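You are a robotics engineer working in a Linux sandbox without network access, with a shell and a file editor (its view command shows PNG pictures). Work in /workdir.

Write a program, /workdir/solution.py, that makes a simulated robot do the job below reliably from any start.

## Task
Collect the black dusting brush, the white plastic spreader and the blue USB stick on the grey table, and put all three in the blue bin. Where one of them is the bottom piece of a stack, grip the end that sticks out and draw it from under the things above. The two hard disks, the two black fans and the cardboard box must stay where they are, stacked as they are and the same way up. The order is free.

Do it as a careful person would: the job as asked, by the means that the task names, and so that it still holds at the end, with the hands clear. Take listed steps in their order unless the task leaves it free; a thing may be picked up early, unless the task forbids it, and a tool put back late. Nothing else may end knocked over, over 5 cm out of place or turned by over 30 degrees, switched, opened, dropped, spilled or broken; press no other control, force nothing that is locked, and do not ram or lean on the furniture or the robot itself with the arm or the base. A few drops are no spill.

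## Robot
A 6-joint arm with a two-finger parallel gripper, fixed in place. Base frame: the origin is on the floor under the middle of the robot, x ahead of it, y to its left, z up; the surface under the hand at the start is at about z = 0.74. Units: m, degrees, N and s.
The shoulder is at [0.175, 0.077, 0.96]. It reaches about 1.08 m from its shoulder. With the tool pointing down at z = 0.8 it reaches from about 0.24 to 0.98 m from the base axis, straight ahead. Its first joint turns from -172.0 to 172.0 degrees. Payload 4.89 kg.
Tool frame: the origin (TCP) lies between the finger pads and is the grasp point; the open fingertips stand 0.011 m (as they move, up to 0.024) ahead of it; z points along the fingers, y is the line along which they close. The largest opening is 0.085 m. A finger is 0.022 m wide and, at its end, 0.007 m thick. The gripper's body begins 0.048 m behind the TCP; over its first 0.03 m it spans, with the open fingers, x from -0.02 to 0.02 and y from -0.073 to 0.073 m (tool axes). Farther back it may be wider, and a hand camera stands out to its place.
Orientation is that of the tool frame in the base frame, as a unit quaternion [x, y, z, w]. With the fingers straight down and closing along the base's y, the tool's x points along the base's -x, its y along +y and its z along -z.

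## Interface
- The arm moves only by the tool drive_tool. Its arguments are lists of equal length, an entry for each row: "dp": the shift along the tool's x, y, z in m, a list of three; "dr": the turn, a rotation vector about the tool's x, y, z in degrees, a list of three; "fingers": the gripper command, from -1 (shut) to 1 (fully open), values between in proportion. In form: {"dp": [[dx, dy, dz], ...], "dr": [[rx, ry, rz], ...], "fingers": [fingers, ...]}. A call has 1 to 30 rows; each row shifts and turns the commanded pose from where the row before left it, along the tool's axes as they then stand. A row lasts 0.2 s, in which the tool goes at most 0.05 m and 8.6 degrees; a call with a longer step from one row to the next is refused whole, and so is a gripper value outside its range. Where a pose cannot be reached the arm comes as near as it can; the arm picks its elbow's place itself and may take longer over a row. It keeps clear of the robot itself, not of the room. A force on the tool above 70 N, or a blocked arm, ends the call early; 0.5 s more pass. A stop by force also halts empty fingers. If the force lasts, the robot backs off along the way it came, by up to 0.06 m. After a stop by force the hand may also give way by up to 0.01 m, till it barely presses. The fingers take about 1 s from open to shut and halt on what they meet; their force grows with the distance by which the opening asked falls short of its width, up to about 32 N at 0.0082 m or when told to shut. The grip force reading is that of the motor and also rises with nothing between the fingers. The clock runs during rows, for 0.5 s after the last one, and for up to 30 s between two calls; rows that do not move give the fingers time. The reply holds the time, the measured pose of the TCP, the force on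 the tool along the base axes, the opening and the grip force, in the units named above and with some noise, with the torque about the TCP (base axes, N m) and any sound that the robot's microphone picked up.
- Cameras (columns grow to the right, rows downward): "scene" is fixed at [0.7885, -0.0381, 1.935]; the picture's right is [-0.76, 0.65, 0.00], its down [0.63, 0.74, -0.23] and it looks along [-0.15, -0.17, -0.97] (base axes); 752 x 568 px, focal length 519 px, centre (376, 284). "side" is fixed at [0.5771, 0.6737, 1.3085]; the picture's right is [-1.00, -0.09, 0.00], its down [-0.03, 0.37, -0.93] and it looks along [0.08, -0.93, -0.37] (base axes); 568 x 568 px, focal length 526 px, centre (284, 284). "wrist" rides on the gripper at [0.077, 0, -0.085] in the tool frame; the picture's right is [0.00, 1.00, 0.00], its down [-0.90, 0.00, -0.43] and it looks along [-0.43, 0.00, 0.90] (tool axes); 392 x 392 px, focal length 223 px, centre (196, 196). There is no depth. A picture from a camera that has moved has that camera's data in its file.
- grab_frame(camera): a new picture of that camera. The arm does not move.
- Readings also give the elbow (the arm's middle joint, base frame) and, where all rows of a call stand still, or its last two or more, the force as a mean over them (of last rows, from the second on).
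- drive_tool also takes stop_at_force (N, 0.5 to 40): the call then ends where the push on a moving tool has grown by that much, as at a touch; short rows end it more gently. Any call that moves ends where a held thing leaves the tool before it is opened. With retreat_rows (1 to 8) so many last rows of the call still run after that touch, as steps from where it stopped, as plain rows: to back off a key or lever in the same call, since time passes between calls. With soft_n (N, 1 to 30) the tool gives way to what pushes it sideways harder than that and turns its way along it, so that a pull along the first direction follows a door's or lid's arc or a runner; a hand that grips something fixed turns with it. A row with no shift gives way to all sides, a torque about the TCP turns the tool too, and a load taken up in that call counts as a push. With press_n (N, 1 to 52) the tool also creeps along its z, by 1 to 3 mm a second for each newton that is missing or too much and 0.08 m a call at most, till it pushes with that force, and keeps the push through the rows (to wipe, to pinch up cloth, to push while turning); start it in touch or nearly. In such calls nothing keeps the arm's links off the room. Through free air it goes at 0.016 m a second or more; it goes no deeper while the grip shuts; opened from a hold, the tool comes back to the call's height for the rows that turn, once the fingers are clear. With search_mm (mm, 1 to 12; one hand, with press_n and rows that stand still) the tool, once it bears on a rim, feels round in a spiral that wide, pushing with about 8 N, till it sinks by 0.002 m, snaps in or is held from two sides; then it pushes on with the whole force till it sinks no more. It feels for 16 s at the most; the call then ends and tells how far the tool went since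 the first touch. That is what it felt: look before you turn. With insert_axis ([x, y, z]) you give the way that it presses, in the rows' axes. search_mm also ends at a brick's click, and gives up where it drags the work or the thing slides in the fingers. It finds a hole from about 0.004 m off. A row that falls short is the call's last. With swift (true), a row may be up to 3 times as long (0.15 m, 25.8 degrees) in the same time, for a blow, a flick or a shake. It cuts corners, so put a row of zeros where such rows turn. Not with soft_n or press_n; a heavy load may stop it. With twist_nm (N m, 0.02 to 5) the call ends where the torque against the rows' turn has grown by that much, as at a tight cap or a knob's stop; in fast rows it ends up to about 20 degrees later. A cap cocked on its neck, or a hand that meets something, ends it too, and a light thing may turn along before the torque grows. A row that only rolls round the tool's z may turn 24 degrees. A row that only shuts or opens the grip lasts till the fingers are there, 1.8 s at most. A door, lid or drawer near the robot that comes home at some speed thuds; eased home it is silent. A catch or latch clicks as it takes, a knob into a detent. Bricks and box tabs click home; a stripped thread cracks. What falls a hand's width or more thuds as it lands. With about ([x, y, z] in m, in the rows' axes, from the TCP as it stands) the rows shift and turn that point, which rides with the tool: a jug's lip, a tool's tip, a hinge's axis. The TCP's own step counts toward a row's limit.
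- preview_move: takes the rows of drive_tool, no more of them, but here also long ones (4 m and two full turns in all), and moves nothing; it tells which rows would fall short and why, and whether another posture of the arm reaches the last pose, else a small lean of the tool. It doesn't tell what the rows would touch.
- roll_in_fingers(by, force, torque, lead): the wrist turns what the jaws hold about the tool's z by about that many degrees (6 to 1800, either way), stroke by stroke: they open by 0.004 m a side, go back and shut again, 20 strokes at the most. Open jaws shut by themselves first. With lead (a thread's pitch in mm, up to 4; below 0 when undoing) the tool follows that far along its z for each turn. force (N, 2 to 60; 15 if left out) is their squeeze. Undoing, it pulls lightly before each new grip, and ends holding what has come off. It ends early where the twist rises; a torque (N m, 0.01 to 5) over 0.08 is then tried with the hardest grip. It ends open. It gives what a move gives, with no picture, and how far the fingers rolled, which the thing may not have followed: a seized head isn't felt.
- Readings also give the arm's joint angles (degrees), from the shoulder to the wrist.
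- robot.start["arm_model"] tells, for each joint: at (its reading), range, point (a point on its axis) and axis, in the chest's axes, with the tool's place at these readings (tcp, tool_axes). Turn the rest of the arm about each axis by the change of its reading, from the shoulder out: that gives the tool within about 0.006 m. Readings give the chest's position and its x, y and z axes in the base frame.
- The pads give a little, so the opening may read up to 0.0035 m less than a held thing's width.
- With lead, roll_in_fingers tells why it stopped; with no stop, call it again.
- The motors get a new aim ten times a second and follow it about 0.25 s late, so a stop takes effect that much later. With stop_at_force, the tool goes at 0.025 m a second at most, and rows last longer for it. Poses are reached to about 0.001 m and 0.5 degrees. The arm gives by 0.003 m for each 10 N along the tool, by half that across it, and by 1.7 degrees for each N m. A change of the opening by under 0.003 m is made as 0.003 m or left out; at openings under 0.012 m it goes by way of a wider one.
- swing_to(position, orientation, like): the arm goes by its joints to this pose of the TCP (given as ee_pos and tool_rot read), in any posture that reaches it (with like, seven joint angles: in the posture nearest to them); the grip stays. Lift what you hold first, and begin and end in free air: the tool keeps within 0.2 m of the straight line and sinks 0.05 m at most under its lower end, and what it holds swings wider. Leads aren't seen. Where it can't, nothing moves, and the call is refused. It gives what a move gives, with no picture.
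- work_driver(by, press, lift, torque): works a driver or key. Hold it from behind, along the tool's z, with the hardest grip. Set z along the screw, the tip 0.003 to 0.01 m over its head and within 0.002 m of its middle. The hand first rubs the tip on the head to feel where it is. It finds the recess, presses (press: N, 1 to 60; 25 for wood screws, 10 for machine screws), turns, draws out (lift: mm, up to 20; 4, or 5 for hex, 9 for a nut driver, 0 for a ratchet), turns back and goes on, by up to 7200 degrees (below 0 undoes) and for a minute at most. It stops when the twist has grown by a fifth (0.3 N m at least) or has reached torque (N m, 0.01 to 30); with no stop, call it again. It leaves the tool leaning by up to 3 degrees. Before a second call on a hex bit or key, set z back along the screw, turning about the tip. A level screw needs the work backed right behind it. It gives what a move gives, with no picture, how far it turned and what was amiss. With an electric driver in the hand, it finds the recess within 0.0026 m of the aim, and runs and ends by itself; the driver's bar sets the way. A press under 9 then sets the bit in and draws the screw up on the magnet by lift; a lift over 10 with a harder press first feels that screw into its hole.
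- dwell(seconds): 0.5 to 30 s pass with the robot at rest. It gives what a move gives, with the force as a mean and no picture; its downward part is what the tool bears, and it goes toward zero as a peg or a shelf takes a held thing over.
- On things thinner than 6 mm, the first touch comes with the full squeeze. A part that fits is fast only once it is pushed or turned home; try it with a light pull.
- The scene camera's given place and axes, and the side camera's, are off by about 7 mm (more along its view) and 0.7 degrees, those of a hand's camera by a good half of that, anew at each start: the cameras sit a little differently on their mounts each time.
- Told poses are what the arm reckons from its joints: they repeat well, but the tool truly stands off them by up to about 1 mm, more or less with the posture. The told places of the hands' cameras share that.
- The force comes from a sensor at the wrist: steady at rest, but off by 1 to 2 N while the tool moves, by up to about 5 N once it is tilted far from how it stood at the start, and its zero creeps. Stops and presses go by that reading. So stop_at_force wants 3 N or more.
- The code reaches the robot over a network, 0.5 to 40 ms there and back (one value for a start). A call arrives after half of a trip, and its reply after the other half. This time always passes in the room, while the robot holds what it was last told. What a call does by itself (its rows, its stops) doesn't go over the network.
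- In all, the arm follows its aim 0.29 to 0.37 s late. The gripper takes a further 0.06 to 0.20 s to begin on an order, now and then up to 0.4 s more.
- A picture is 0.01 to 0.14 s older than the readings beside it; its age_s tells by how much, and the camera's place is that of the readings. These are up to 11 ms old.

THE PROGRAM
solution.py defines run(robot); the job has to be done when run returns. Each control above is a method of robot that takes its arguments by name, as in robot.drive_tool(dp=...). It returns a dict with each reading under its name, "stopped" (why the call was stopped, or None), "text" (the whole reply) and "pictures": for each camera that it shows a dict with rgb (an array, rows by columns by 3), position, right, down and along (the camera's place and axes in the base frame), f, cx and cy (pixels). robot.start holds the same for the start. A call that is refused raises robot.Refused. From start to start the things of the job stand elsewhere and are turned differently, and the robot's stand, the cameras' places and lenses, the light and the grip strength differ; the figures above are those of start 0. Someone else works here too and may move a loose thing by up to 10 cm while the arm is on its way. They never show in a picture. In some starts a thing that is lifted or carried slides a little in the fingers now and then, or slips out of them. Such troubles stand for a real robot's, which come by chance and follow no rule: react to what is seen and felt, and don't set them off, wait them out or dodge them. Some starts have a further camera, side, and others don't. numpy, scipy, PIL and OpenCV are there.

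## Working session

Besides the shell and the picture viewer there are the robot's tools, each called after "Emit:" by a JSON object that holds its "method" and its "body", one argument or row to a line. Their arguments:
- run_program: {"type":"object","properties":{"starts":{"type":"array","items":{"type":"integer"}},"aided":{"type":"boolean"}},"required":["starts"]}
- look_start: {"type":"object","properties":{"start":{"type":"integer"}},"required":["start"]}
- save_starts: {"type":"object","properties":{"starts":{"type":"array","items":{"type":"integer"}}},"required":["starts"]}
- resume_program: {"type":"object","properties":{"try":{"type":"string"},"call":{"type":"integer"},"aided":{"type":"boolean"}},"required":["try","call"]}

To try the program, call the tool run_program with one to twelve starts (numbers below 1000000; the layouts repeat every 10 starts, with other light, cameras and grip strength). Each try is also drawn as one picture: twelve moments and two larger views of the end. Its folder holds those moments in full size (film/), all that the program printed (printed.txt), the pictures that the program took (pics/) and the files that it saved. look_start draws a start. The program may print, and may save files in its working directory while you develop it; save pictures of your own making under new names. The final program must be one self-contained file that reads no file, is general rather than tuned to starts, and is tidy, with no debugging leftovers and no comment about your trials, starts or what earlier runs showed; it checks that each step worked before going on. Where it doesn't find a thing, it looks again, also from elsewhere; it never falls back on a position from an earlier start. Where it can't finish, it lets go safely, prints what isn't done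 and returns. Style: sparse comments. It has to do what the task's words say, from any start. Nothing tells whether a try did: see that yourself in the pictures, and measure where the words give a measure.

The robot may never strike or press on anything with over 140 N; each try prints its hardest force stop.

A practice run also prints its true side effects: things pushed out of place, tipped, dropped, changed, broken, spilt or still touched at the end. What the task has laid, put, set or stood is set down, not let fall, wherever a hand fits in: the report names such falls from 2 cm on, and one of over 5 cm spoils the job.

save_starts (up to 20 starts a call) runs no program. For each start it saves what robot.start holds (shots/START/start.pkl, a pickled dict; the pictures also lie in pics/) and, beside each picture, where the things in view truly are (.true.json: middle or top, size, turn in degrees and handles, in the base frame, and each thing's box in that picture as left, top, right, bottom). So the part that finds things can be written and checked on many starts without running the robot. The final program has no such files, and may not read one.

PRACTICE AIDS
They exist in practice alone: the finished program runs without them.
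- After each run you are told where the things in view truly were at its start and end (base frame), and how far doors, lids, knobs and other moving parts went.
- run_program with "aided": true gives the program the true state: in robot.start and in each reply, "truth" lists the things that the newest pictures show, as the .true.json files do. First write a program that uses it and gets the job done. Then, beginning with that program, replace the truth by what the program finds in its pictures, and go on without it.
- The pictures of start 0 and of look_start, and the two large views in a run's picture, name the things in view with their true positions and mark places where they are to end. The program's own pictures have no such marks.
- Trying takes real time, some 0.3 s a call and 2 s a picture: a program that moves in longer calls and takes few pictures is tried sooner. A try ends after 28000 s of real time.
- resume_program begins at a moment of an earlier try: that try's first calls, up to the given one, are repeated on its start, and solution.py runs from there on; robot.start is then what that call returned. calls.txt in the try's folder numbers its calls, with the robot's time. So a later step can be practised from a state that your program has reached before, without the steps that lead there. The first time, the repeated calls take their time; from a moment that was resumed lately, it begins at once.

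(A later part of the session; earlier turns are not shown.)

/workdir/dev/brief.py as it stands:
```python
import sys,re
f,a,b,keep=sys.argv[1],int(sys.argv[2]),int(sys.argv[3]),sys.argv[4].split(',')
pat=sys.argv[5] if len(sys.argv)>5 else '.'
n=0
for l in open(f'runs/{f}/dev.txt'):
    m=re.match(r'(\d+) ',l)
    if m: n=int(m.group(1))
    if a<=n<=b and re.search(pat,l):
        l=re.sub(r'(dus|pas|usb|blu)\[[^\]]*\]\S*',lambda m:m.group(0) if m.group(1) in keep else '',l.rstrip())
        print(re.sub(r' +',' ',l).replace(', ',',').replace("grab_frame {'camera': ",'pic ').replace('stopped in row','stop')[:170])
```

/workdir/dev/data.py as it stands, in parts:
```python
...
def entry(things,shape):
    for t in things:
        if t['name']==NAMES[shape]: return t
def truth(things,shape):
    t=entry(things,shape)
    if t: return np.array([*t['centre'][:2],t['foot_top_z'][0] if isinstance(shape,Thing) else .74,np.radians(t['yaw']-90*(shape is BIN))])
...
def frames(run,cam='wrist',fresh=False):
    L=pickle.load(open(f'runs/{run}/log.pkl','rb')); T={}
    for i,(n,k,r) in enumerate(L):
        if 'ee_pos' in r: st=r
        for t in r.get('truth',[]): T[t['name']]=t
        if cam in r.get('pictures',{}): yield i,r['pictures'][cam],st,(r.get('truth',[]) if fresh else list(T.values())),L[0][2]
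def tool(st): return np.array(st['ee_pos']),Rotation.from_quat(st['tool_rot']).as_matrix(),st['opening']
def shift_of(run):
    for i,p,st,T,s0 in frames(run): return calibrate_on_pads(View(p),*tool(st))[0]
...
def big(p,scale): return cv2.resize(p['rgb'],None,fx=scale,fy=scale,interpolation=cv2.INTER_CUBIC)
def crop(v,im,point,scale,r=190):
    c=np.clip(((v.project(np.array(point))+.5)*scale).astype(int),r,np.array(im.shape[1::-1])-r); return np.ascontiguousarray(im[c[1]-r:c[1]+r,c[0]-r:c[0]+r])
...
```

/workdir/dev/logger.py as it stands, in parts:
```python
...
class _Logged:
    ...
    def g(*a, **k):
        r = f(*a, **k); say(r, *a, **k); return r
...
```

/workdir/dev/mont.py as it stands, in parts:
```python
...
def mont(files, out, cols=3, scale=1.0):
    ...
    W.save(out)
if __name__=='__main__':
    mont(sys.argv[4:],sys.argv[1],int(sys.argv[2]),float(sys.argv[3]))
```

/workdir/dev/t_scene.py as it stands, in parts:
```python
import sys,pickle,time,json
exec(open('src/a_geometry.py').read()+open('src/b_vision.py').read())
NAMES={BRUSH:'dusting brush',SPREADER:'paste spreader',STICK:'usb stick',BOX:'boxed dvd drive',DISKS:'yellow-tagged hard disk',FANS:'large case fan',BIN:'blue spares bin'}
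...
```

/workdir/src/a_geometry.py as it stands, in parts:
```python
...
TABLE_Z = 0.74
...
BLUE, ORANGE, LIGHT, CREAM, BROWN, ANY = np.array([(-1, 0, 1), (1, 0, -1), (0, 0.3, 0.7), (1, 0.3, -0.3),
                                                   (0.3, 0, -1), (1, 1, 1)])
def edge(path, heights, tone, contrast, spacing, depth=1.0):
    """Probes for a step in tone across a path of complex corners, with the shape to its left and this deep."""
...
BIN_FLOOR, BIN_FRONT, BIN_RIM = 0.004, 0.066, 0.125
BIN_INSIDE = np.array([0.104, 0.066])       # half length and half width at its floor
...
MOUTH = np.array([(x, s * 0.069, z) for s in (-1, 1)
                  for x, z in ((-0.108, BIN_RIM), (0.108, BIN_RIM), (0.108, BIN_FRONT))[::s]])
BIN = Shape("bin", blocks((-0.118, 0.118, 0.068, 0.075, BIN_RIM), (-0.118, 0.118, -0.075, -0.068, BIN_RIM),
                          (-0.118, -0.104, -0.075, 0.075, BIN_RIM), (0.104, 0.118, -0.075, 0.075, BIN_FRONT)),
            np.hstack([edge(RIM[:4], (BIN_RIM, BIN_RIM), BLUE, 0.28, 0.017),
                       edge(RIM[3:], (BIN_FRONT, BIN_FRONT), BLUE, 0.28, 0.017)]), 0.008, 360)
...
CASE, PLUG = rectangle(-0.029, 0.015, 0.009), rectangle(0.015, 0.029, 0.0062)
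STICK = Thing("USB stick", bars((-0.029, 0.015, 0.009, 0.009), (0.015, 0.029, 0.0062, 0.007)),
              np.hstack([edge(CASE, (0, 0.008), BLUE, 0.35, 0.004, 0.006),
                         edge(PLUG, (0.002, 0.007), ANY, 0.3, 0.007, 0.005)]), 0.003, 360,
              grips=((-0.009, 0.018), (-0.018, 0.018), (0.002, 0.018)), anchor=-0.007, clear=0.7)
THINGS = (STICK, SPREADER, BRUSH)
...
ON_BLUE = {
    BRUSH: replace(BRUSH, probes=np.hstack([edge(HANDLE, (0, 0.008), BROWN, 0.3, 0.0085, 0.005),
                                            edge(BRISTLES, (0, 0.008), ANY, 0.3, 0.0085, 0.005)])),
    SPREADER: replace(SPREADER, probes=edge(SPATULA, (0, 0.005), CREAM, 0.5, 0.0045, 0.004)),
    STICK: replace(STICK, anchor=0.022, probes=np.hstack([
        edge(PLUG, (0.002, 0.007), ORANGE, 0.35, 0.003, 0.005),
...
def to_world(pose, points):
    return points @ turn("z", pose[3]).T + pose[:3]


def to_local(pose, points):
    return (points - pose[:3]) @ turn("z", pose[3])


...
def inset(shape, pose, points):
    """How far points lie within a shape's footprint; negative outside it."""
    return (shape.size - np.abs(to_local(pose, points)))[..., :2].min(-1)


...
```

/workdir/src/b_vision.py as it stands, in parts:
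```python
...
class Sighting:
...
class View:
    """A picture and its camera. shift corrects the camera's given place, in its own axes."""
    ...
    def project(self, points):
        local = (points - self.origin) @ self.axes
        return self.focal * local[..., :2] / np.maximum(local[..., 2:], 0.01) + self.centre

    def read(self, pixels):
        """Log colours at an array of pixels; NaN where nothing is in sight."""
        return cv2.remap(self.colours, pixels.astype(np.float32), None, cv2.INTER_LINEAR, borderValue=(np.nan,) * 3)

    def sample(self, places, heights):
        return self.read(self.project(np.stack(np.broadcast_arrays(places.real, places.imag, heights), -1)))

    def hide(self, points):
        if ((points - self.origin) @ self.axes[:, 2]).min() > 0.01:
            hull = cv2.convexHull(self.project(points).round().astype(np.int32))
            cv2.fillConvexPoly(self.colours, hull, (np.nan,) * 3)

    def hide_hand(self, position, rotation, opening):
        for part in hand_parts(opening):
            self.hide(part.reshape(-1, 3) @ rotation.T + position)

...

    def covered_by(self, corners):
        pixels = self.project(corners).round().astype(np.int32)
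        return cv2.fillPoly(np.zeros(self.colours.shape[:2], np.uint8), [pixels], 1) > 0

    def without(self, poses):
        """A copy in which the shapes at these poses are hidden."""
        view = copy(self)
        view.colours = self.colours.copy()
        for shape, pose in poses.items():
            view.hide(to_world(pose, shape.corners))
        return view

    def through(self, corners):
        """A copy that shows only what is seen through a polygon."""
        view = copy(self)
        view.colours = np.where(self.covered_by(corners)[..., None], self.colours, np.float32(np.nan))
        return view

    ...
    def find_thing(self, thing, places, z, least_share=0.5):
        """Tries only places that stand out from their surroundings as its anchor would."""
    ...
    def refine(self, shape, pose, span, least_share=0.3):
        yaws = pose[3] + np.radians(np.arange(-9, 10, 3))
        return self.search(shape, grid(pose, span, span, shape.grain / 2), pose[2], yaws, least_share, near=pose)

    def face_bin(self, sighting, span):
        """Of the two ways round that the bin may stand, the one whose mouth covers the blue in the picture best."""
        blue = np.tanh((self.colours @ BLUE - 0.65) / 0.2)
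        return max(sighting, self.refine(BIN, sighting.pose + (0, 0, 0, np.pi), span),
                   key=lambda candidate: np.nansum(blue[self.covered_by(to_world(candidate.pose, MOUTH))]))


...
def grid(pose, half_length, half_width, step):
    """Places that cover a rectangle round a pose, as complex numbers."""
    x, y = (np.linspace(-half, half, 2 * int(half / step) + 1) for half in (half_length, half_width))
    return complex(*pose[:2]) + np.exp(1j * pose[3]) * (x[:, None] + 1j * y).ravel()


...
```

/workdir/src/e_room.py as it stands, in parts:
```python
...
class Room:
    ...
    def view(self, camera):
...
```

```bash
cd /workdir && cat > /tmp/a.py <<'E'
exec(open('dev/data.py').read())
ims=[]
for run in ('013_start16','014_start1','014_start8','014_start9','014_start3','013_start12'):
    sh=shift_of(run)
    for i,p,st,T,s0 in frames(run):
        if i==0: continue
        v=View(p,sh); t=truth(T,BIN); im=big(p,1.3)
        cv2.polylines(im,[(v.project(to_world(t,MOUTH))*1.3).astype(np.int32)],True,(255,255,0),1)
        ims.append(im); break
mont(ims,'/tmp/m.png',3)
E
python3 /tmp/a.py
```

```text
(no output)
```

View /tmp/m.png

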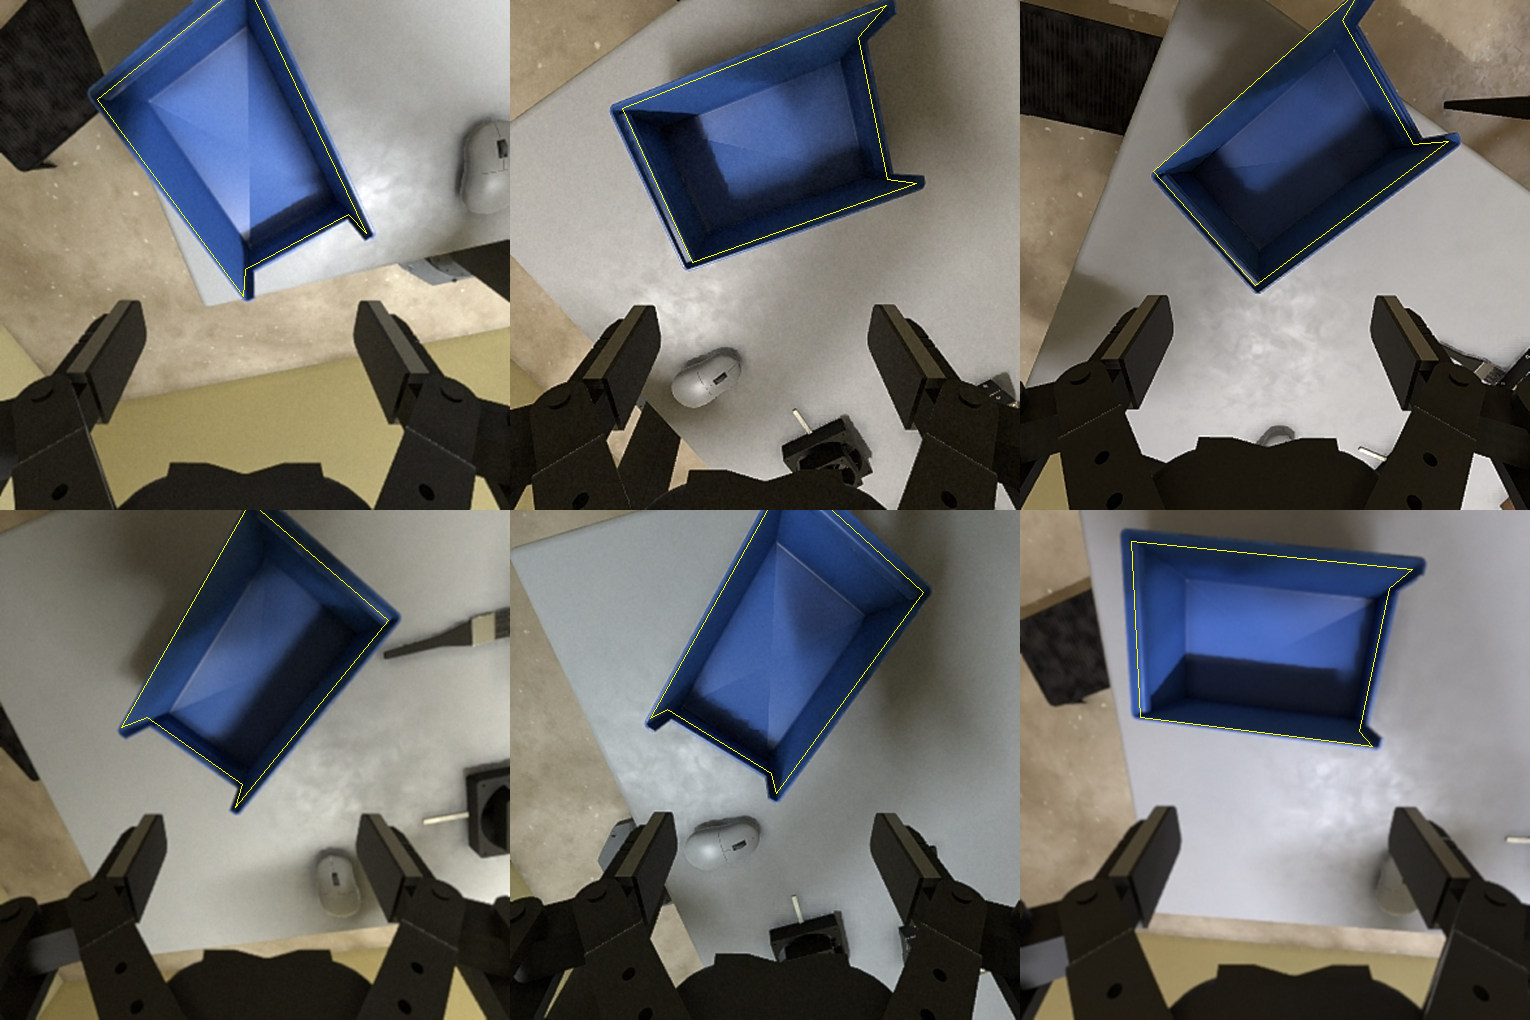

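```bash
cd /workdir && cat > dev/t_face.py <<'E'
exec(open('dev/data.py').read())
import os
out=[]
for f in sorted(glob.glob('runs/0*/log.pkl')):
    run=f.split('/')[1]
    try: sh=shift_of(run)
    except Exception as e: continue
    if sh is None: continue
    n=0
    for i,p,st,T,s0 in frames(run,fresh=True):
        t=truth(T,BIN)
        if t is None: continue
        v=View(p,sh); pos,R,o=tool(st); v.hide_hand(pos,R,o)
        if pos[2]<1.0 or np.linalg.norm(v.origin[:2]-t[:2])>.07: continue
        n+=1
        if n>3: break
        a=v.refine(BIN,t,.045,.6); b=v.refine(BIN,t+(0,0,0,np.pi),.045,.6)
        out.append((run,i,v,a,b,t))
print(len(out)); pickle.dump([(r,i,v.__dict__,(a.pose,a.score,a.share),(b.pose,b.score,b.share),t) for r,i,v,a,b,t in out],open('/tmp/face.pkl','wb'))
E
time python3 dev/t_face.py; cat > /tmp/b.py <<'E'
exec(open('dev/data.py').read())
D=pickle.load(open('/tmp/face.pkl','rb'))
def sil(v,pose):
    m=v.covered_by(to_world(pose,MOUTH))
    for b in BIN.blocks:
        c=to_world(pose,np.array(list(product(*b.T)))); h=cv2.convexHull(v.project(c).round().astype(np.int32)); m|=cv2.fillConvexPoly(np.zeros(m.shape,np.uint8),h,1)>0
    return m
for r,i,d,a,b,t in D:
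    v=View.__new__(View); v.__dict__=d; B=v.colours@BLUE
    ma,mb=v.covered_by(to_world(a[0],MOUTH)),v.covered_by(to_world(b[0],MOUTH)); sa,sb=sil(v,a[0]),sil(v,b[0])
    o=[]
    for th in (.2,.3,.4,.65):
        w=np.nan_to_num(np.tanh((B-th)/.1)); o.append(f'{w[ma].sum()-w[mb].sum():6.0f}/{w[sa].sum()-w[sb].sum():6.0f}')
    ring=cv2.dilate(sa.astype(np.uint8),np.ones((21,21)))>0
    print(r[:11].ljust(11),f'{i:3d} {a[1]-b[1]:5.2f} {a[2]:.2f}',*o,np.nanpercentile(B[ma],(2,10,50)).round(2),np.nanpercentile(B[ring&~sa],(50,95)).round(2))
E
python3 /tmp/b.py | awk 'NR%2==0' | head -50
```

```text
36
013_start10  24  0.17 0.86    800/   692    808/   523    816/   331    829/    53 [0.64 0.78 0.94] [0.07 0.15]
013_start11   3  0.07 0.93    191/   639    251/   606    298/   580    358/   456 [0.55 0.64 0.82] [-0.02  0.04]
013_start11  46  0.07 0.98   -166/  1457   -127/  1418    -95/  1386   -133/  1246 [0.22 0.61 0.8 ] [-0.03  0.04]
013_start12  26  0.10 1.00   1542/  1791   1554/  1579   1560/  1410   1450/  1074 [0.52 0.59 0.9 ] [0.01 0.09]
013_start14   4  0.06 0.93    704/  1143    709/  1053    700/   953    399/   549 [0.46 0.56 0.74] [-0.11 -0.01]
013_start14  55  0.03 0.98   -281/  1145   -235/  1111   -192/  1054   -264/   737 [0.23 0.57 0.79] [-0.12 -0.01]
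013_start15  26  0.07 0.89   -382/   733   -362/   832   -347/   873   -353/   838 [0.46 0.6  0.81] [-0.01  0.13]
013_start16   3  0.08 0.93   -536/  1281   -515/  1281   -488/  1261   -403/  1181 [0.47 0.61 0.82] [-0.01  0.07]
013_start16  61  0.06 1.00   -369/  1537   -351/  1511   -337/  1468   -368/  1331 [0.18 0.53 0.79] [-0.02  0.07]
014_start0   21  0.17 0.84    763/  1418    766/  1452    764/  1411    545/  1268 [0.57 0.71 0.87] [-0.01  0.08]
014_start1    4  0.07 1.00   -231/  1396   -191/  1397   -160/  1376   -254/  1135 [0.49 0.6  0.75] [-0.1  -0.04]
014_start1   35  0.05 0.95   -458/  1250   -404/  1203   -361/  1162   -318/  1037 [0.44 0.58 0.76] [-0.09 -0.04]
014_start3   21  0.12 0.89   1288/  1175   1293/  1117   1296/  1046   1197/   828 [0.62 0.74 0.92] [0.04 0.07]
014_start4    3  0.13 1.00    704/   731    726/   608    736/   486    395/   -96 [0.43 0.53 0.74] [-0.26 -0.06]
014_start4   38  0.03 0.98   -179/  1227   -117/  1187    -83/  1099   -183/   720 [0.44 0.53 0.75] [-0.17 -0.05]
014_start8   21  0.12 0.91   -581/  1419   -480/  1408   -395/  1399      0/  1376 [0.42 0.48 0.75] [-0.07 -0.02]
014_start9    3  0.06 0.98   -718/   978   -703/   953   -647/   926    156/   834 [0.42 0.48 0.72] [-0.07 -0.02]
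014_start9   27  0.08 1.00    636/   956    655/   781    684/   637    938/   338 [0.44 0.52 0.76] [-0.08 -0.03]
real	0m3.432s
user	0m3.054s
sys	0m0.543s
```

```bash
cd /workdir && python3 dev/brief.py 014_start0 22 73 usb 'fit . stick|FOUND|SLIDE|wrist' | awk '/pic/{printf "\n%s %s ",$1,$4; next}{printf " | %s %s %s",$2,$4,$5}' | cut -c1-200 | head -24; cat > /tmp/a.py <<'E'
exec(open('dev/data.py').read())
ims=[]
for run,ns in (('014_start0',(21,23,33)),('014_start3',(23,60,69)),('014_start4',(35,38))):
    sh=shift_of(run)
    fr=[f for f in frames(run)]
    for n in ns:
        i,p,st,T,s0=min(fr,key=lambda f:abs(f[0]-n))
        v=View(p,sh); t=entry(T,STICK); im=big(p,3.5); print(run,i,t['centre'],t['tilt'],np.round(to_local(truth(T,BIN),np.array(t['centre']))*1e3))
        ims.append(crop(v,im,t['centre'],3.5,160))
mont(ims,'/tmp/m.png',4)
E
python3 /tmp/a.py
```

```text
23 usb[0.968,-0.161,0.748]-178/0  | W [1.058,-0.004,0.74,0.569] 0.46/0.50 | W [0.964,-0.161,0.744,3.187] 0.87/1.00 | USB [-6,47] -0 | True  
33 usb[0.968,-0.151,0.753]-171/90  | W [1.141,-0.084,0.74,0.506] 0.49/0.55 | W [0.966,-0.145,0.744,3.478] 0.56/1.00 | S [0.652,-0.024,0.74,4.225] 0.50/0.45
36 usb[0.968,-0.151,0.753]-171/90  | W [1.14,-0.083,0.74,0.441] 0.47/0.55 | W [0.966,-0.145,0.744,3.441] 0.56/1.00 | W [0.334,-0.766,0.795,1.047] 0.00/0.00 | W [0.478,-0.424,0.789,1.047] 0.00/0.00 | W
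38 usb[0.968,-0.151,0.753]-171/90  | W [1.156,-0.099,0.74,0.4] 0.37/0.83 | W [0.852,-0.088,0.744,4.766] 0.63/0.72 | W [0.334,-0.766,0.795,1.047] 0.00/0.00 | W [0.478,-0.424,0.789,1.047] 0.00/0.00 | W 
40 usb[0.968,-0.151,0.753]-171/90  | W [1.141,-0.083,0.74,0.459] 0.50/0.55 | W [0.966,-0.145,0.744,3.474] 0.58/1.00 | W [0.334,-0.766,0.795,1.047] 0.00/0.00 | W [0.478,-0.424,0.789,1.047] 0.00/0.00 | 
42 usb[0.968,-0.151,0.753]-171/90  | W [1.138,-0.075,0.74,1.286] 0.44/0.38 | W [0.965,-0.146,0.744,3.399] 0.59/1.00 | W [0.334,-0.766,0.795,1.047] 0.00/0.00 | W [0.478,-0.424,0.789,1.047] 0.00/0.00 | 
44 usb[0.968,-0.151,0.753]-171/90  | W [1.14,-0.083,0.74,0.471] 0.49/0.55 | W [0.967,-0.145,0.744,3.463] 0.55/1.00 | W [0.334,-0.766,0.795,1.047] 0.00/0.00 | W [0.478,-0.424,0.789,1.047] 0.00/0.00 | W
46 usb[0.968,-0.151,0.753]-171/90  | W [1.041,0.038,0.74,0.574] 0.49/0.52 | W [0.969,-0.149,0.744,3.285] 0.65/1.00 | W [0.334,-0.766,0.795,1.047] 0.00/0.00 | W [0.478,-0.424,0.789,1.047] 0.00/0.00 | W
48 usb[0.968,-0.151,0.753]-171/90  | W [1.141,-0.085,0.74,0.759] 0.49/0.50 | W [0.966,-0.145,0.744,3.474] 0.55/1.00 | W [0.334,-0.766,0.795,1.047] 0.00/0.00 | W [0.478,-0.424,0.789,1.047] 0.00/0.00 | 
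50 usb[0.968,-0.151,0.753]-171/90  | W [0.722,-0.456,0.74,1.513] 0.44/0.52 | W [0.334,-0.766,0.795,1.047] 0.00/0.00 | W [0.478,-0.424,0.789,1.047] 0.00/0.00 | W [0.592,-0.463,0.793,1.047] 0.00/0.00
52 usb[0.968,-0.151,0.753]-171/90  | W [0.959,-0.41,0.74,5.415] 0.54/0.50 | W [0.384,-0.649,0.795,3.991] 0.52/1.00 | W [0.501,-0.3,0.789,3.66] 0.30/0.60 | W [0.554,-0.487,0.793,2.961] 0.23/0.64 | S [1
55 usb[0.968,-0.151,0.753]-171/90  | W [0.723,-0.415,0.74,4.836] 0.42/0.74 | W [0.285,-0.674,0.795,2.413] 0.46/1.00 | W [0.475,-0.326,0.789,6.082] 0.38/1.00 | W [0.583,-0.55,0.793,0.576] 0.35/1.00 | S
58 usb[0.968,-0.151,0.753]-171/90  | W [0.53,-0.315,0.74,1.596] 0.38/0.50 | W [0.336,-0.77,0.795,1.047] 0.00/0.00 | W [0.503,-0.322,0.789,4.244] 0.45/1.00 | W [0.538,-0.526,0.793,3.109] 0.26/0.43 | S 
61 usb[0.968,-0.151,0.753]-171/90  | W [0.88,0.192,0.74,5.961] 0.39/1.00 | W [0.336,-0.77,0.795,1.047] 0.00/0.00 | W [0.504,-0.306,0.789,4.266] 0.40/1.00 | W [0.587,-0.464,0.793,1.497] 0.25/0.64 | S [
64 usb[0.968,-0.151,0.753]-171/90  | W [0.719,-0.423,0.74,0.008] 0.49/0.60 | W [0.336,-0.77,0.795,1.047] 0.00/0.00 | W [0.529,-0.374,0.789,1.007] 0.40/0.83 | W [0.592,-0.463,0.793,1.047] 0.00/0.00 | S
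67 usb[0.968,-0.151,0.753]-171/90  | W [0.511,-0.292,0.74,0.031] 0.48/0.52 | W [0.431,-0.657,0.795,0.494] 0.28/0.69 | W [0.505,-0.362,0.789,3.91] 0.46/1.00 | W [0.593,-0.53,0.793,0.765] 0.39/1.00 | S 
70 usb[0.968,-0.151,0.753]-171/90  | W [0.697,-0.502,0.74,3.086] 0.34/0.50 | W [0.371,-0.669,0.795,3.922] 0.71/1.00 | W [0.485,-0.434,0.789,1.047] 0.00/0.00 | W [0.573,-0.549,0.793,0.756] 0.42/1.00 | 
73 usb[0.968,-0.151,0.753]-171/90  | W [0.374,-0.668,0.795,3.876] 0.48/1.00
014_start0 21 [0.968, -0.161, 0.748] 0 [-11.  48.   8.]
014_start0 23 [0.968, -0.161, 0.748] 0 [-11.  48.   8.]
014_start0 33 [0.968, -0.151, 0.753] 90 [-11.  38.  13.]
014_start3 23 [0.944, -0.022, 0.748] 0 [-19.  51.   8.]
014_start3 60 [0.955, 0.024, 0.748] 0 [-20.  48.   8.]
014_start3 70 [0.959, 0.038, 0.753] 90 [-21.  34.  13.]
014_start4 35 [1.0, 0.031, 0.748] 180 [-1. 34.  8.]
014_start4 38 [1.0, 0.031, 0.748] 180 [-1. 34.  8.]
```

View /tmp/m.png

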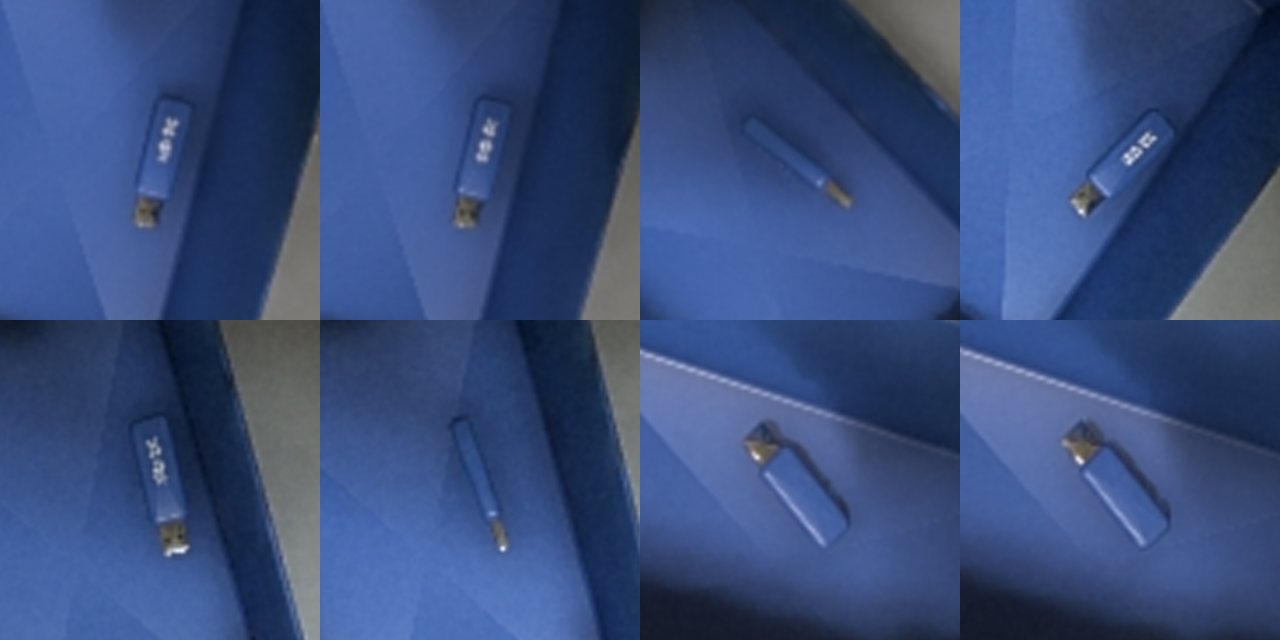

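```bash
cd /workdir && python3 - <<'E'
import re
def sub(f,a,b):
    s=open(f).read(); assert s.count(a)==1,(f,a,s.count(a)); open(f,'w').write(s.replace(a,b))
sub('src/a_geometry.py','''(0.104, 0.118, -0.075, 0.075, BIN_FRONT)),''','''(0.104, 0.118, -0.075, 0.075, BIN_FRONT),
                          (-0.104, 0.104, -0.068, 0.068, BIN_FLOOR)),''')
sub('src/b_vision.py','''        """Of the two ways round that the bin may stand, the one whose mouth covers the blue in the picture best."""
        blue = np.tanh((self.colours @ BLUE - 0.65) / 0.2)
        return max(sighting, self.refine(BIN, sighting.pose + (0, 0, 0, np.pi), span),
                   key=lambda candidate: np.nansum(blue[self.covered_by(to_world(candidate.pose, MOUTH))]))
''','''        """Of the two ways round that the bin may stand, the one whose outline fits the blue in the picture best."""
        def blue_left(candidate):
            rest = self.without({})
            for block in to_world(candidate.pose, BIN.corners).reshape(-1, 8, 3):
                rest.hide(block)
            return np.nansum(np.tanh((rest.colours @ BLUE - 0.25) / 0.1))

        return min(sighting, self.refine(BIN, sighting.pose + (0, 0, 0, np.pi), span), key=blue_left)
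''')
sub('src/b_vision.py','''    def covered_by(self, corners):
        pixels = self.project(corners).round().astype(np.int32)
        return cv2.fillPoly(np.zeros(self.colours.shape[:2], np.uint8), [pixels], 1) > 0

''','')
sub('src/b_vision.py','''        view = copy(self)
        view.colours = np.where(self.covered_by(corners)[..., None], self.colours, np.float32(np.nan))
''','''        view, pixels = copy(self), self.project(corners).round().astype(np.int32)
        window = cv2.fillPoly(np.zeros(self.colours.shape[:2], np.uint8), [pixels], 1)
        view.colours = np.where(window[..., None], self.colours, np.float32(np.nan))
''')
E
cat > /tmp/b.py <<'E'
exec(open('dev/data.py').read())
D=pickle.load(open('/tmp/face.pkl','rb')); bad=0
for r,i,d,a,b,t in D:
    v=View.__new__(View); v.__dict__=d
    for s in (a,b):
        f=v.face_bin(Sighting(*s),.045); e=abs((f.pose[3]-t[3]+np.pi)%(2*np.pi)-np.pi); bad+=e>.1
print('bad',bad,'of',2*len(D))
E
python3 /tmp/b.py
cat > dev/t_blue.py <<'E'
exec(open('dev/data.py').read())
import os
if not os.path.exists('/tmp/inbin.pkl'):
    out=[]
    for f in sorted(glob.glob('runs/0*/log.pkl')):
        run=f.split('/')[1]
        try: sh=shift_of(run)
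        except Exception: continue
        last=None
        for i,p,st,T,s0 in frames(run):
            b=truth(T,BIN); pos,R,o=tool(st)
            if b is None or sh is None: continue
            v=View(p,sh); v.hide_hand(pos,R,o)
            if pos[2]<1.0 or np.linalg.norm(v.origin[:2]-b[:2])>.09 or o<.08: continue
            th={}
            for t in THINGS:
                e=entry(T,t)
                if e and inset(BIN,b,np.array(e['centre']))>0: th[t.name]=(truth(T,t),e['tilt'])
            key=str([np.round(to_local(b,x[0][:3])[:2]*100).tolist() for x in th.values()])
            if key==last: continue
            last=key; b=v.refine(BIN,b,.012).pose
            out.append((run,i,v.__dict__,b,th,p['rgb']))
    pickle.dump(out,open('/tmp/inbin.pkl','wb'))
D=pickle.load(open('/tmp/inbin.pkl','rb'))
def spot(d,b,look):
    v=View.__new__(View); v.__dict__=d
    inside=v.through(to_world(b,MOUTH)); floor=grid(b,*BIN_INSIDE,.002)
    floor=floor[inside.sample(floor[None],TABLE_Z+2*BIN_FLOOR)[0]@BLUE<.22]
    return inside.find_thing(look,floor,TABLE_Z+BIN_FLOOR,.7) if len(floor)>3 else Sighting(np.zeros(4),0,0)
def report(thing,look):
    good,miss,false=[],[],[]
    for run,i,d,b,th,_ in D:
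        s=spot(d,b,look)
        if thing.name in th:
            t,tilt=th[thing.name]; dy=abs((s.pose[3]-t[3]+np.pi)%(2*np.pi)-np.pi)
            if np.linalg.norm(s.pose[:2]-t[:2])<.009 and dy<.2: good.append((round(float(s.score),2),tilt))
            else: miss.append(f'{run[1:3]}.{run[9:]}:{i} t{tilt} {s.score:.2f} e{np.linalg.norm(s.pose[:2]-t[:2])*1e3:.0f},{np.degrees(dy):.0f}')
        elif s.score>0: false.append(round(float(s.score),2))
    print(thing.name,'good',len(good),sorted(good)[:8],'median',np.median([g[0] for g in good]),'\n  miss',miss,'\n  false',sorted(false)[-6:])
if __name__=='__main__':
    print(len(D))
    for t in THINGS: report(t,ON_BLUE[t])
    report(STICK,replace(STICK, anchor=0.022, probes=np.hstack([edge(PLUG, (0.002, 0.007), ORANGE, 0.35, 0.003, 0.005),edge(CASE[:4], (0, 0.008), ANY, 0.12, 0.006, 0.003)])))
E
rm -f /tmp/inbin.pkl; time python3 dev/t_blue.py
```

```text
bad 0 of 72
96
USB stick good 41 [(0.56, 90), (0.77, 0), (0.79, 0), (0.81, 0), (0.82, 0), (0.82, 0), (0.83, 0), (0.85, 0)] median 0.88 
  miss ['13.12:127 t0 0.80 e49,136', '13.14:76 t0 0.80 e49,136', '13.15:75 t0 0.69 e63,171', '14.0:215 t90 0.81 e27,52', '14.0:247 t90 0.74 e36,45', '14.1:120 t0 0.80 e11,179', '14.1:139 t0 0.76 e68,93', '14.1:175 t0 0.79 e31,84', '14.3:70 t90 0.52 e8,18', '14.3:215 t90 0.74 e69,59', '14.3:234 t90 0.76 e47,138', '14.3:253 t90 0.73 e75,2', '14.3:263 t90 0.74 e89,4', '14.3:273 t90 0.74 e94,1', '14.3:283 t90 0.75 e88,0', '14.3:293 t90 0.74 e48,171', '14.3:303 t90 0.75 e89,1', '14.3:313 t90 0.74 e90,2', '14.3:323 t90 0.75 e86,2', '14.3:333 t90 0.75 e90,2', '14.3:343 t90 0.75 e86,1', '14.3:353 t90 0.74 e48,170', '14.3:363 t90 0.75 e86,0', '14.3:373 t90 0.73 e94,1', '14.3:383 t90 0.76 e88,0', '14.3:393 t90 0.74 e92,1', '14.4:35 t180 0.61 e4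,25', '14.4:184 t180 0.78 e92,40', '14.4:194 t180 0.77 e62,143', '14.4:204 t180 0.81 e69,37', '14.4:223 t180 0.77 e62,37', '14.4:259 t180 0.80 e63,35', '14.8:222 t0 0.79 e62,178', '14.9:130 t0 0.79 e111,122', '14.9:140 t0 0.79 e113,123', '14.9:150 t0 0.75 e111,121', '14.9:179 t0 0.76 e113,122', '14.9:189 t0 0.76 e115,124', '14.9:209 t0 0.75 e95,167', '14.9:219 t0 0.75 e119,122', '14.9:229 t0 0.76 e120,122', '14.9:239 t0 0.76 e112,120', '14.9:249 t0 0.78 e112,122'] 
  false [0.68]
spreader good 65 [(0.62, 0), (0.62, 0), (0.64, 0), (0.69, 0), (0.71, 0), (0.74, 0), (0.75, 0), (0.76, 0)] median 0.93 
  miss [] 
  false [0.46, 0.46, 0.46, 0.48, 0.5, 0.51]
dusting brush good 44 [(0.84, 10), (0.86, 5), (0.87, 6), (0.88, 4), (0.89, 0), (0.89, 6), (0.9, 0), (0.9, 0)] median 0.91 
  miss [] 
  false [0.45, 0.45, 0.46, 0.46, 0.47, 0.47]
USB stick good 44 [(0.61, 90), (0.63, 90), (0.73, 180), (0.74, 90), (0.78, 180), (0.79, 0), (0.8, 0), (0.81, 0)] median 0.87 
  miss ['13.11:68 t0 0.86 e28,76', '13.12:127 t0 0.83 e44,150', '13.14:76 t0 0.79 e48,142', '13.15:75 t0 0.75 e81,146', '14.0:215 t90 0.80 e27,50', '14.0:247 t90 0.77 e47,85', '14.1:120 t0 0.81 e10,172', '14.1:139 t0 0.82 e29,141', '14.1:175 t0 0.79 e30,74', '14.3:215 t90 0.70 e70,56', '14.3:253 t90 0.76 e115,147', '14.3:263 t90 0.76 e114,143', '14.3:273 t90 0.76 e132,136', '14.3:283 t90 0.78 e119,135', '14.3:293 t90 0.77 e130,142', '14.3:303 t90 0.77 e116,138', '14.3:313 t90 0.76 e117,147', '14.3:323 t90 0.78 e111,142', '14.3:333 t90 0.76 e128,138', '14.3:343 t90 0.78 e115,138', '14.3:353 t90 0.75 e113,137', '14.3:363 t90 0.77 e110,146', '14.3:373 t90 0.78 e130,141', '14.3:383 t90 0.77 e117,140', '14.3:393 t90 0.78 e131,136', '14.4:184 t180 0.77 e84,68', '14.4:194 t180 0.74 e62,143', '14.4:204 t180 0.81 e66,47', '14.8:204 t0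 0.82 e10,22', '14.8:222 t0 0.81 e4,137', '14.9:130 t0 0.79 e108,156', '14.9:140 t0 0.79 e115,115', '14.9:150 t0 0.78 e109,152', '14.9:179 t0 0.77 e95,153', '14.9:189 t0 0.78 e95,144', '14.9:209 t0 0.77 e159,49', '14.9:219 t0 0.77 e88,164', '14.9:229 t0 0.77 e91,156', '14.9:239 t0 0.78 e91,153', '14.9:249 t0 0.78 e115,115'] 
  false [0.76]
real	0m33.865s
user	0m33.377s
sys	0m0.664s
```

```bash
cd /workdir && cat dev/t_inbin.py; python3 dev/brief.py 014_start3 23 42 usb,blu '^\d+ \d' | cut -c1-175
```

```text
exec(open('dev/data.py').read())
th={'u':STICK,'s':SPREADER,'b':BRUSH}[sys.argv[1]]; N=int(sys.argv[2]); rng=np.random.default_rng(1); res=[]; t0=time.time()
for n in range(N):
    i=n%10; s=pickle.load(open(f'shots/{i}/start.pkl','rb')); K=Kinematics(s); T=json.load(open(f'shots/{i}/pics/000_scene.true.json'))['things']
    poses={sh:truth(T,sh) for sh in FIXTURES}; b=poses[BIN]; table=np.array([*b[:2],.74,0]); laid=[]
    for o in THINGS[:THINGS.index(th)]:
        g=Grip(o,*o.grips[0],-1,.2); pl=plan_placing(K,g,b,laid); Ro=pl.rotation@g.rotation.T; c=pl.position-Ro@g.position
        laid.append((o,np.append(to_world(b,c*(1,1,0))+(0,0,.004),b[3]+np.arctan2(Ro[1,0],Ro[0,0])))); poses[o]=laid[-1][1]
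    while True:
        l=np.array([*rng.uniform(-1,1,2)*BIN_INSIDE,.004,rng.uniform(-np.pi,np.pi)])
        if (np.abs(to_world(l,th.corners)[:,:2])<BIN_INSIDE).all(): break
    pose=np.append(to_world(b,l[:3]),b[3]+l[3]); out='fail'
    for k in range(4):
        p=plan_pick(K,th,pose,poses,laid+[(th,pose)],[])
        if p: out=f'{k}:c{pick_costs(K,p,pose,poses)[0]:.0f}s{np.degrees(p.skew):.0f}'; break
        sl=plan_slide(K,th,pose,poses,table)
        if not sl: out=f'NOSLIDE{k}'; break
        pose=pose+np.append(sl[2],0)
    e=to_local(b,pose[:3])
    res.append(out+(f'(L{i} {l[0]*1e3:.0f},{l[1]*1e3:.0f},{np.degrees(l[3]):.0f}->{e[0]*1e3:.0f},{e[1]*1e3:.0f})' if out[0] in 'fN' else ''))
print(th.name,' '.join(res),round(time.time()-t0))
24 59.3 rows 1 [0.8589,0.0097,1.0326] [0.8,0.0,-0.5] 0.0 19.1 blu[0.929,0.03,0.803]-94/0 usb[0.944,-0.022,0.748]165/0
25 65.9 rows 30 [0.906,-0.0049,0.9508] [0.7,-0.2,-0.5] 0.0 18.4 blu[0.929,0.03,0.803]-94/0 usb[0.944,-0.022,0.748]165/0
26 68.1 rows 8 [0.9158,-0.0074,0.9344] [0.4,-0.4,-1.2] 0.0 18.9 blu[0.929,0.03,0.803]-94/0 usb[0.944,-0.022,0.748]165/0
27 74.7 rows 30 G [0.9162,-0.0078,0.7946] [1.0,-0.2,-1.0] 0.0 18.9 blu[0.929,0.03,0.803]-94/0 usb[0.944,-0.022,0.748]165/0
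28 78.2 rows 16 G [0.9171,-0.0081,0.772] [0.9,-0.7,-0.5] 0.0 18.1 stop 15: the force on the tool changed blu[0.929,0.03,0.803]-94/0 usb[0.945,-0.022,0.751]166/10
29 80.6 rows 9 [0.9208,0.0162,0.769] [1.9,-2.6,6.7] 0.0 19.1 blu[0.932,0.041,0.802]-95/0 usb[0.947,-0.01,0.75]166/7
30 83.0 rows 9 [0.9199,0.0169,0.9318] [0.6,-0.2,-1.1] 0.0 18.8 blu[0.932,0.041,0.803]-95/0 usb[0.947,-0.01,0.748]166/0
31 85.0 rows 1 [0.9199,0.0169,0.9317] [0.5,-0.1,-0.7] 0.0852 0.1 blu[0.932,0.041,0.803]-95/0 usb[0.947,-0.01,0.748]166/0
32 87.2 rows 8 [0.8644,0.0521,1.034] [1.3,-0.1,-0.5] 0.0852 0.1 blu[0.932,0.041,0.803]-95/0 usb[0.947,-0.01,0.748]166/0
34 93.3 rows 1 [0.8644,0.0521,1.0339] [0.9,0.0,-0.5] 0.0 28.1 blu[0.932,0.041,0.803]-95/0 usb[0.947,-0.01,0.748]166/0
35 95.3 rows 7 [0.917,0.0044,0.935] [0.5,-0.5,-0.8] 0.0 28.1 blu[0.932,0.041,0.803]-95/0 usb[0.947,-0.01,0.748]166/0
36 101.9 rows 30 G [0.9174,0.0036,0.7951] [1.3,-0.4,-0.8] 0.0 28.1 blu[0.932,0.041,0.803]-95/0 usb[0.947,-0.01,0.748]166/0
37 105.3 rows 16 G [0.9175,0.0033,0.7718] [1.0,-0.3,-0.2] 0.0 28.0 stop 15: the force on the tool changed blu[0.932,0.041,0.803]-95/0 usb[0.947,-0.01,0.751]166/10
38 107.8 rows 9 [0.9219,0.0262,0.7691] [-0.2,-3.8,6.7] 0.0 28.2 blu[0.936,0.053,0.802]-98/0 usb[0.948,-0.001,0.751]157/9
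39 110.2 rows 9 [0.9217,0.0269,0.9312] [0.9,-0.8,-1.3] 0.0 28.2 blu[0.936,0.053,0.803]-98/0 usb[0.948,-0.002,0.748]157/0
40 112.2 rows 1 [0.922,0.0265,0.9314] [0.3,0.0,-1.2] 0.0848 0.1 blu[0.936,0.053,0.803]-98/0 usb[0.948,-0.002,0.748]157/0
41 114.2 rows 7 [0.8673,0.0627,1.0342] [0.5,0.9,-0.4] 0.0848 0.1 blu[0.936,0.053,0.803]-98/0 usb[0.948,-0.002,0.748]157/0
```

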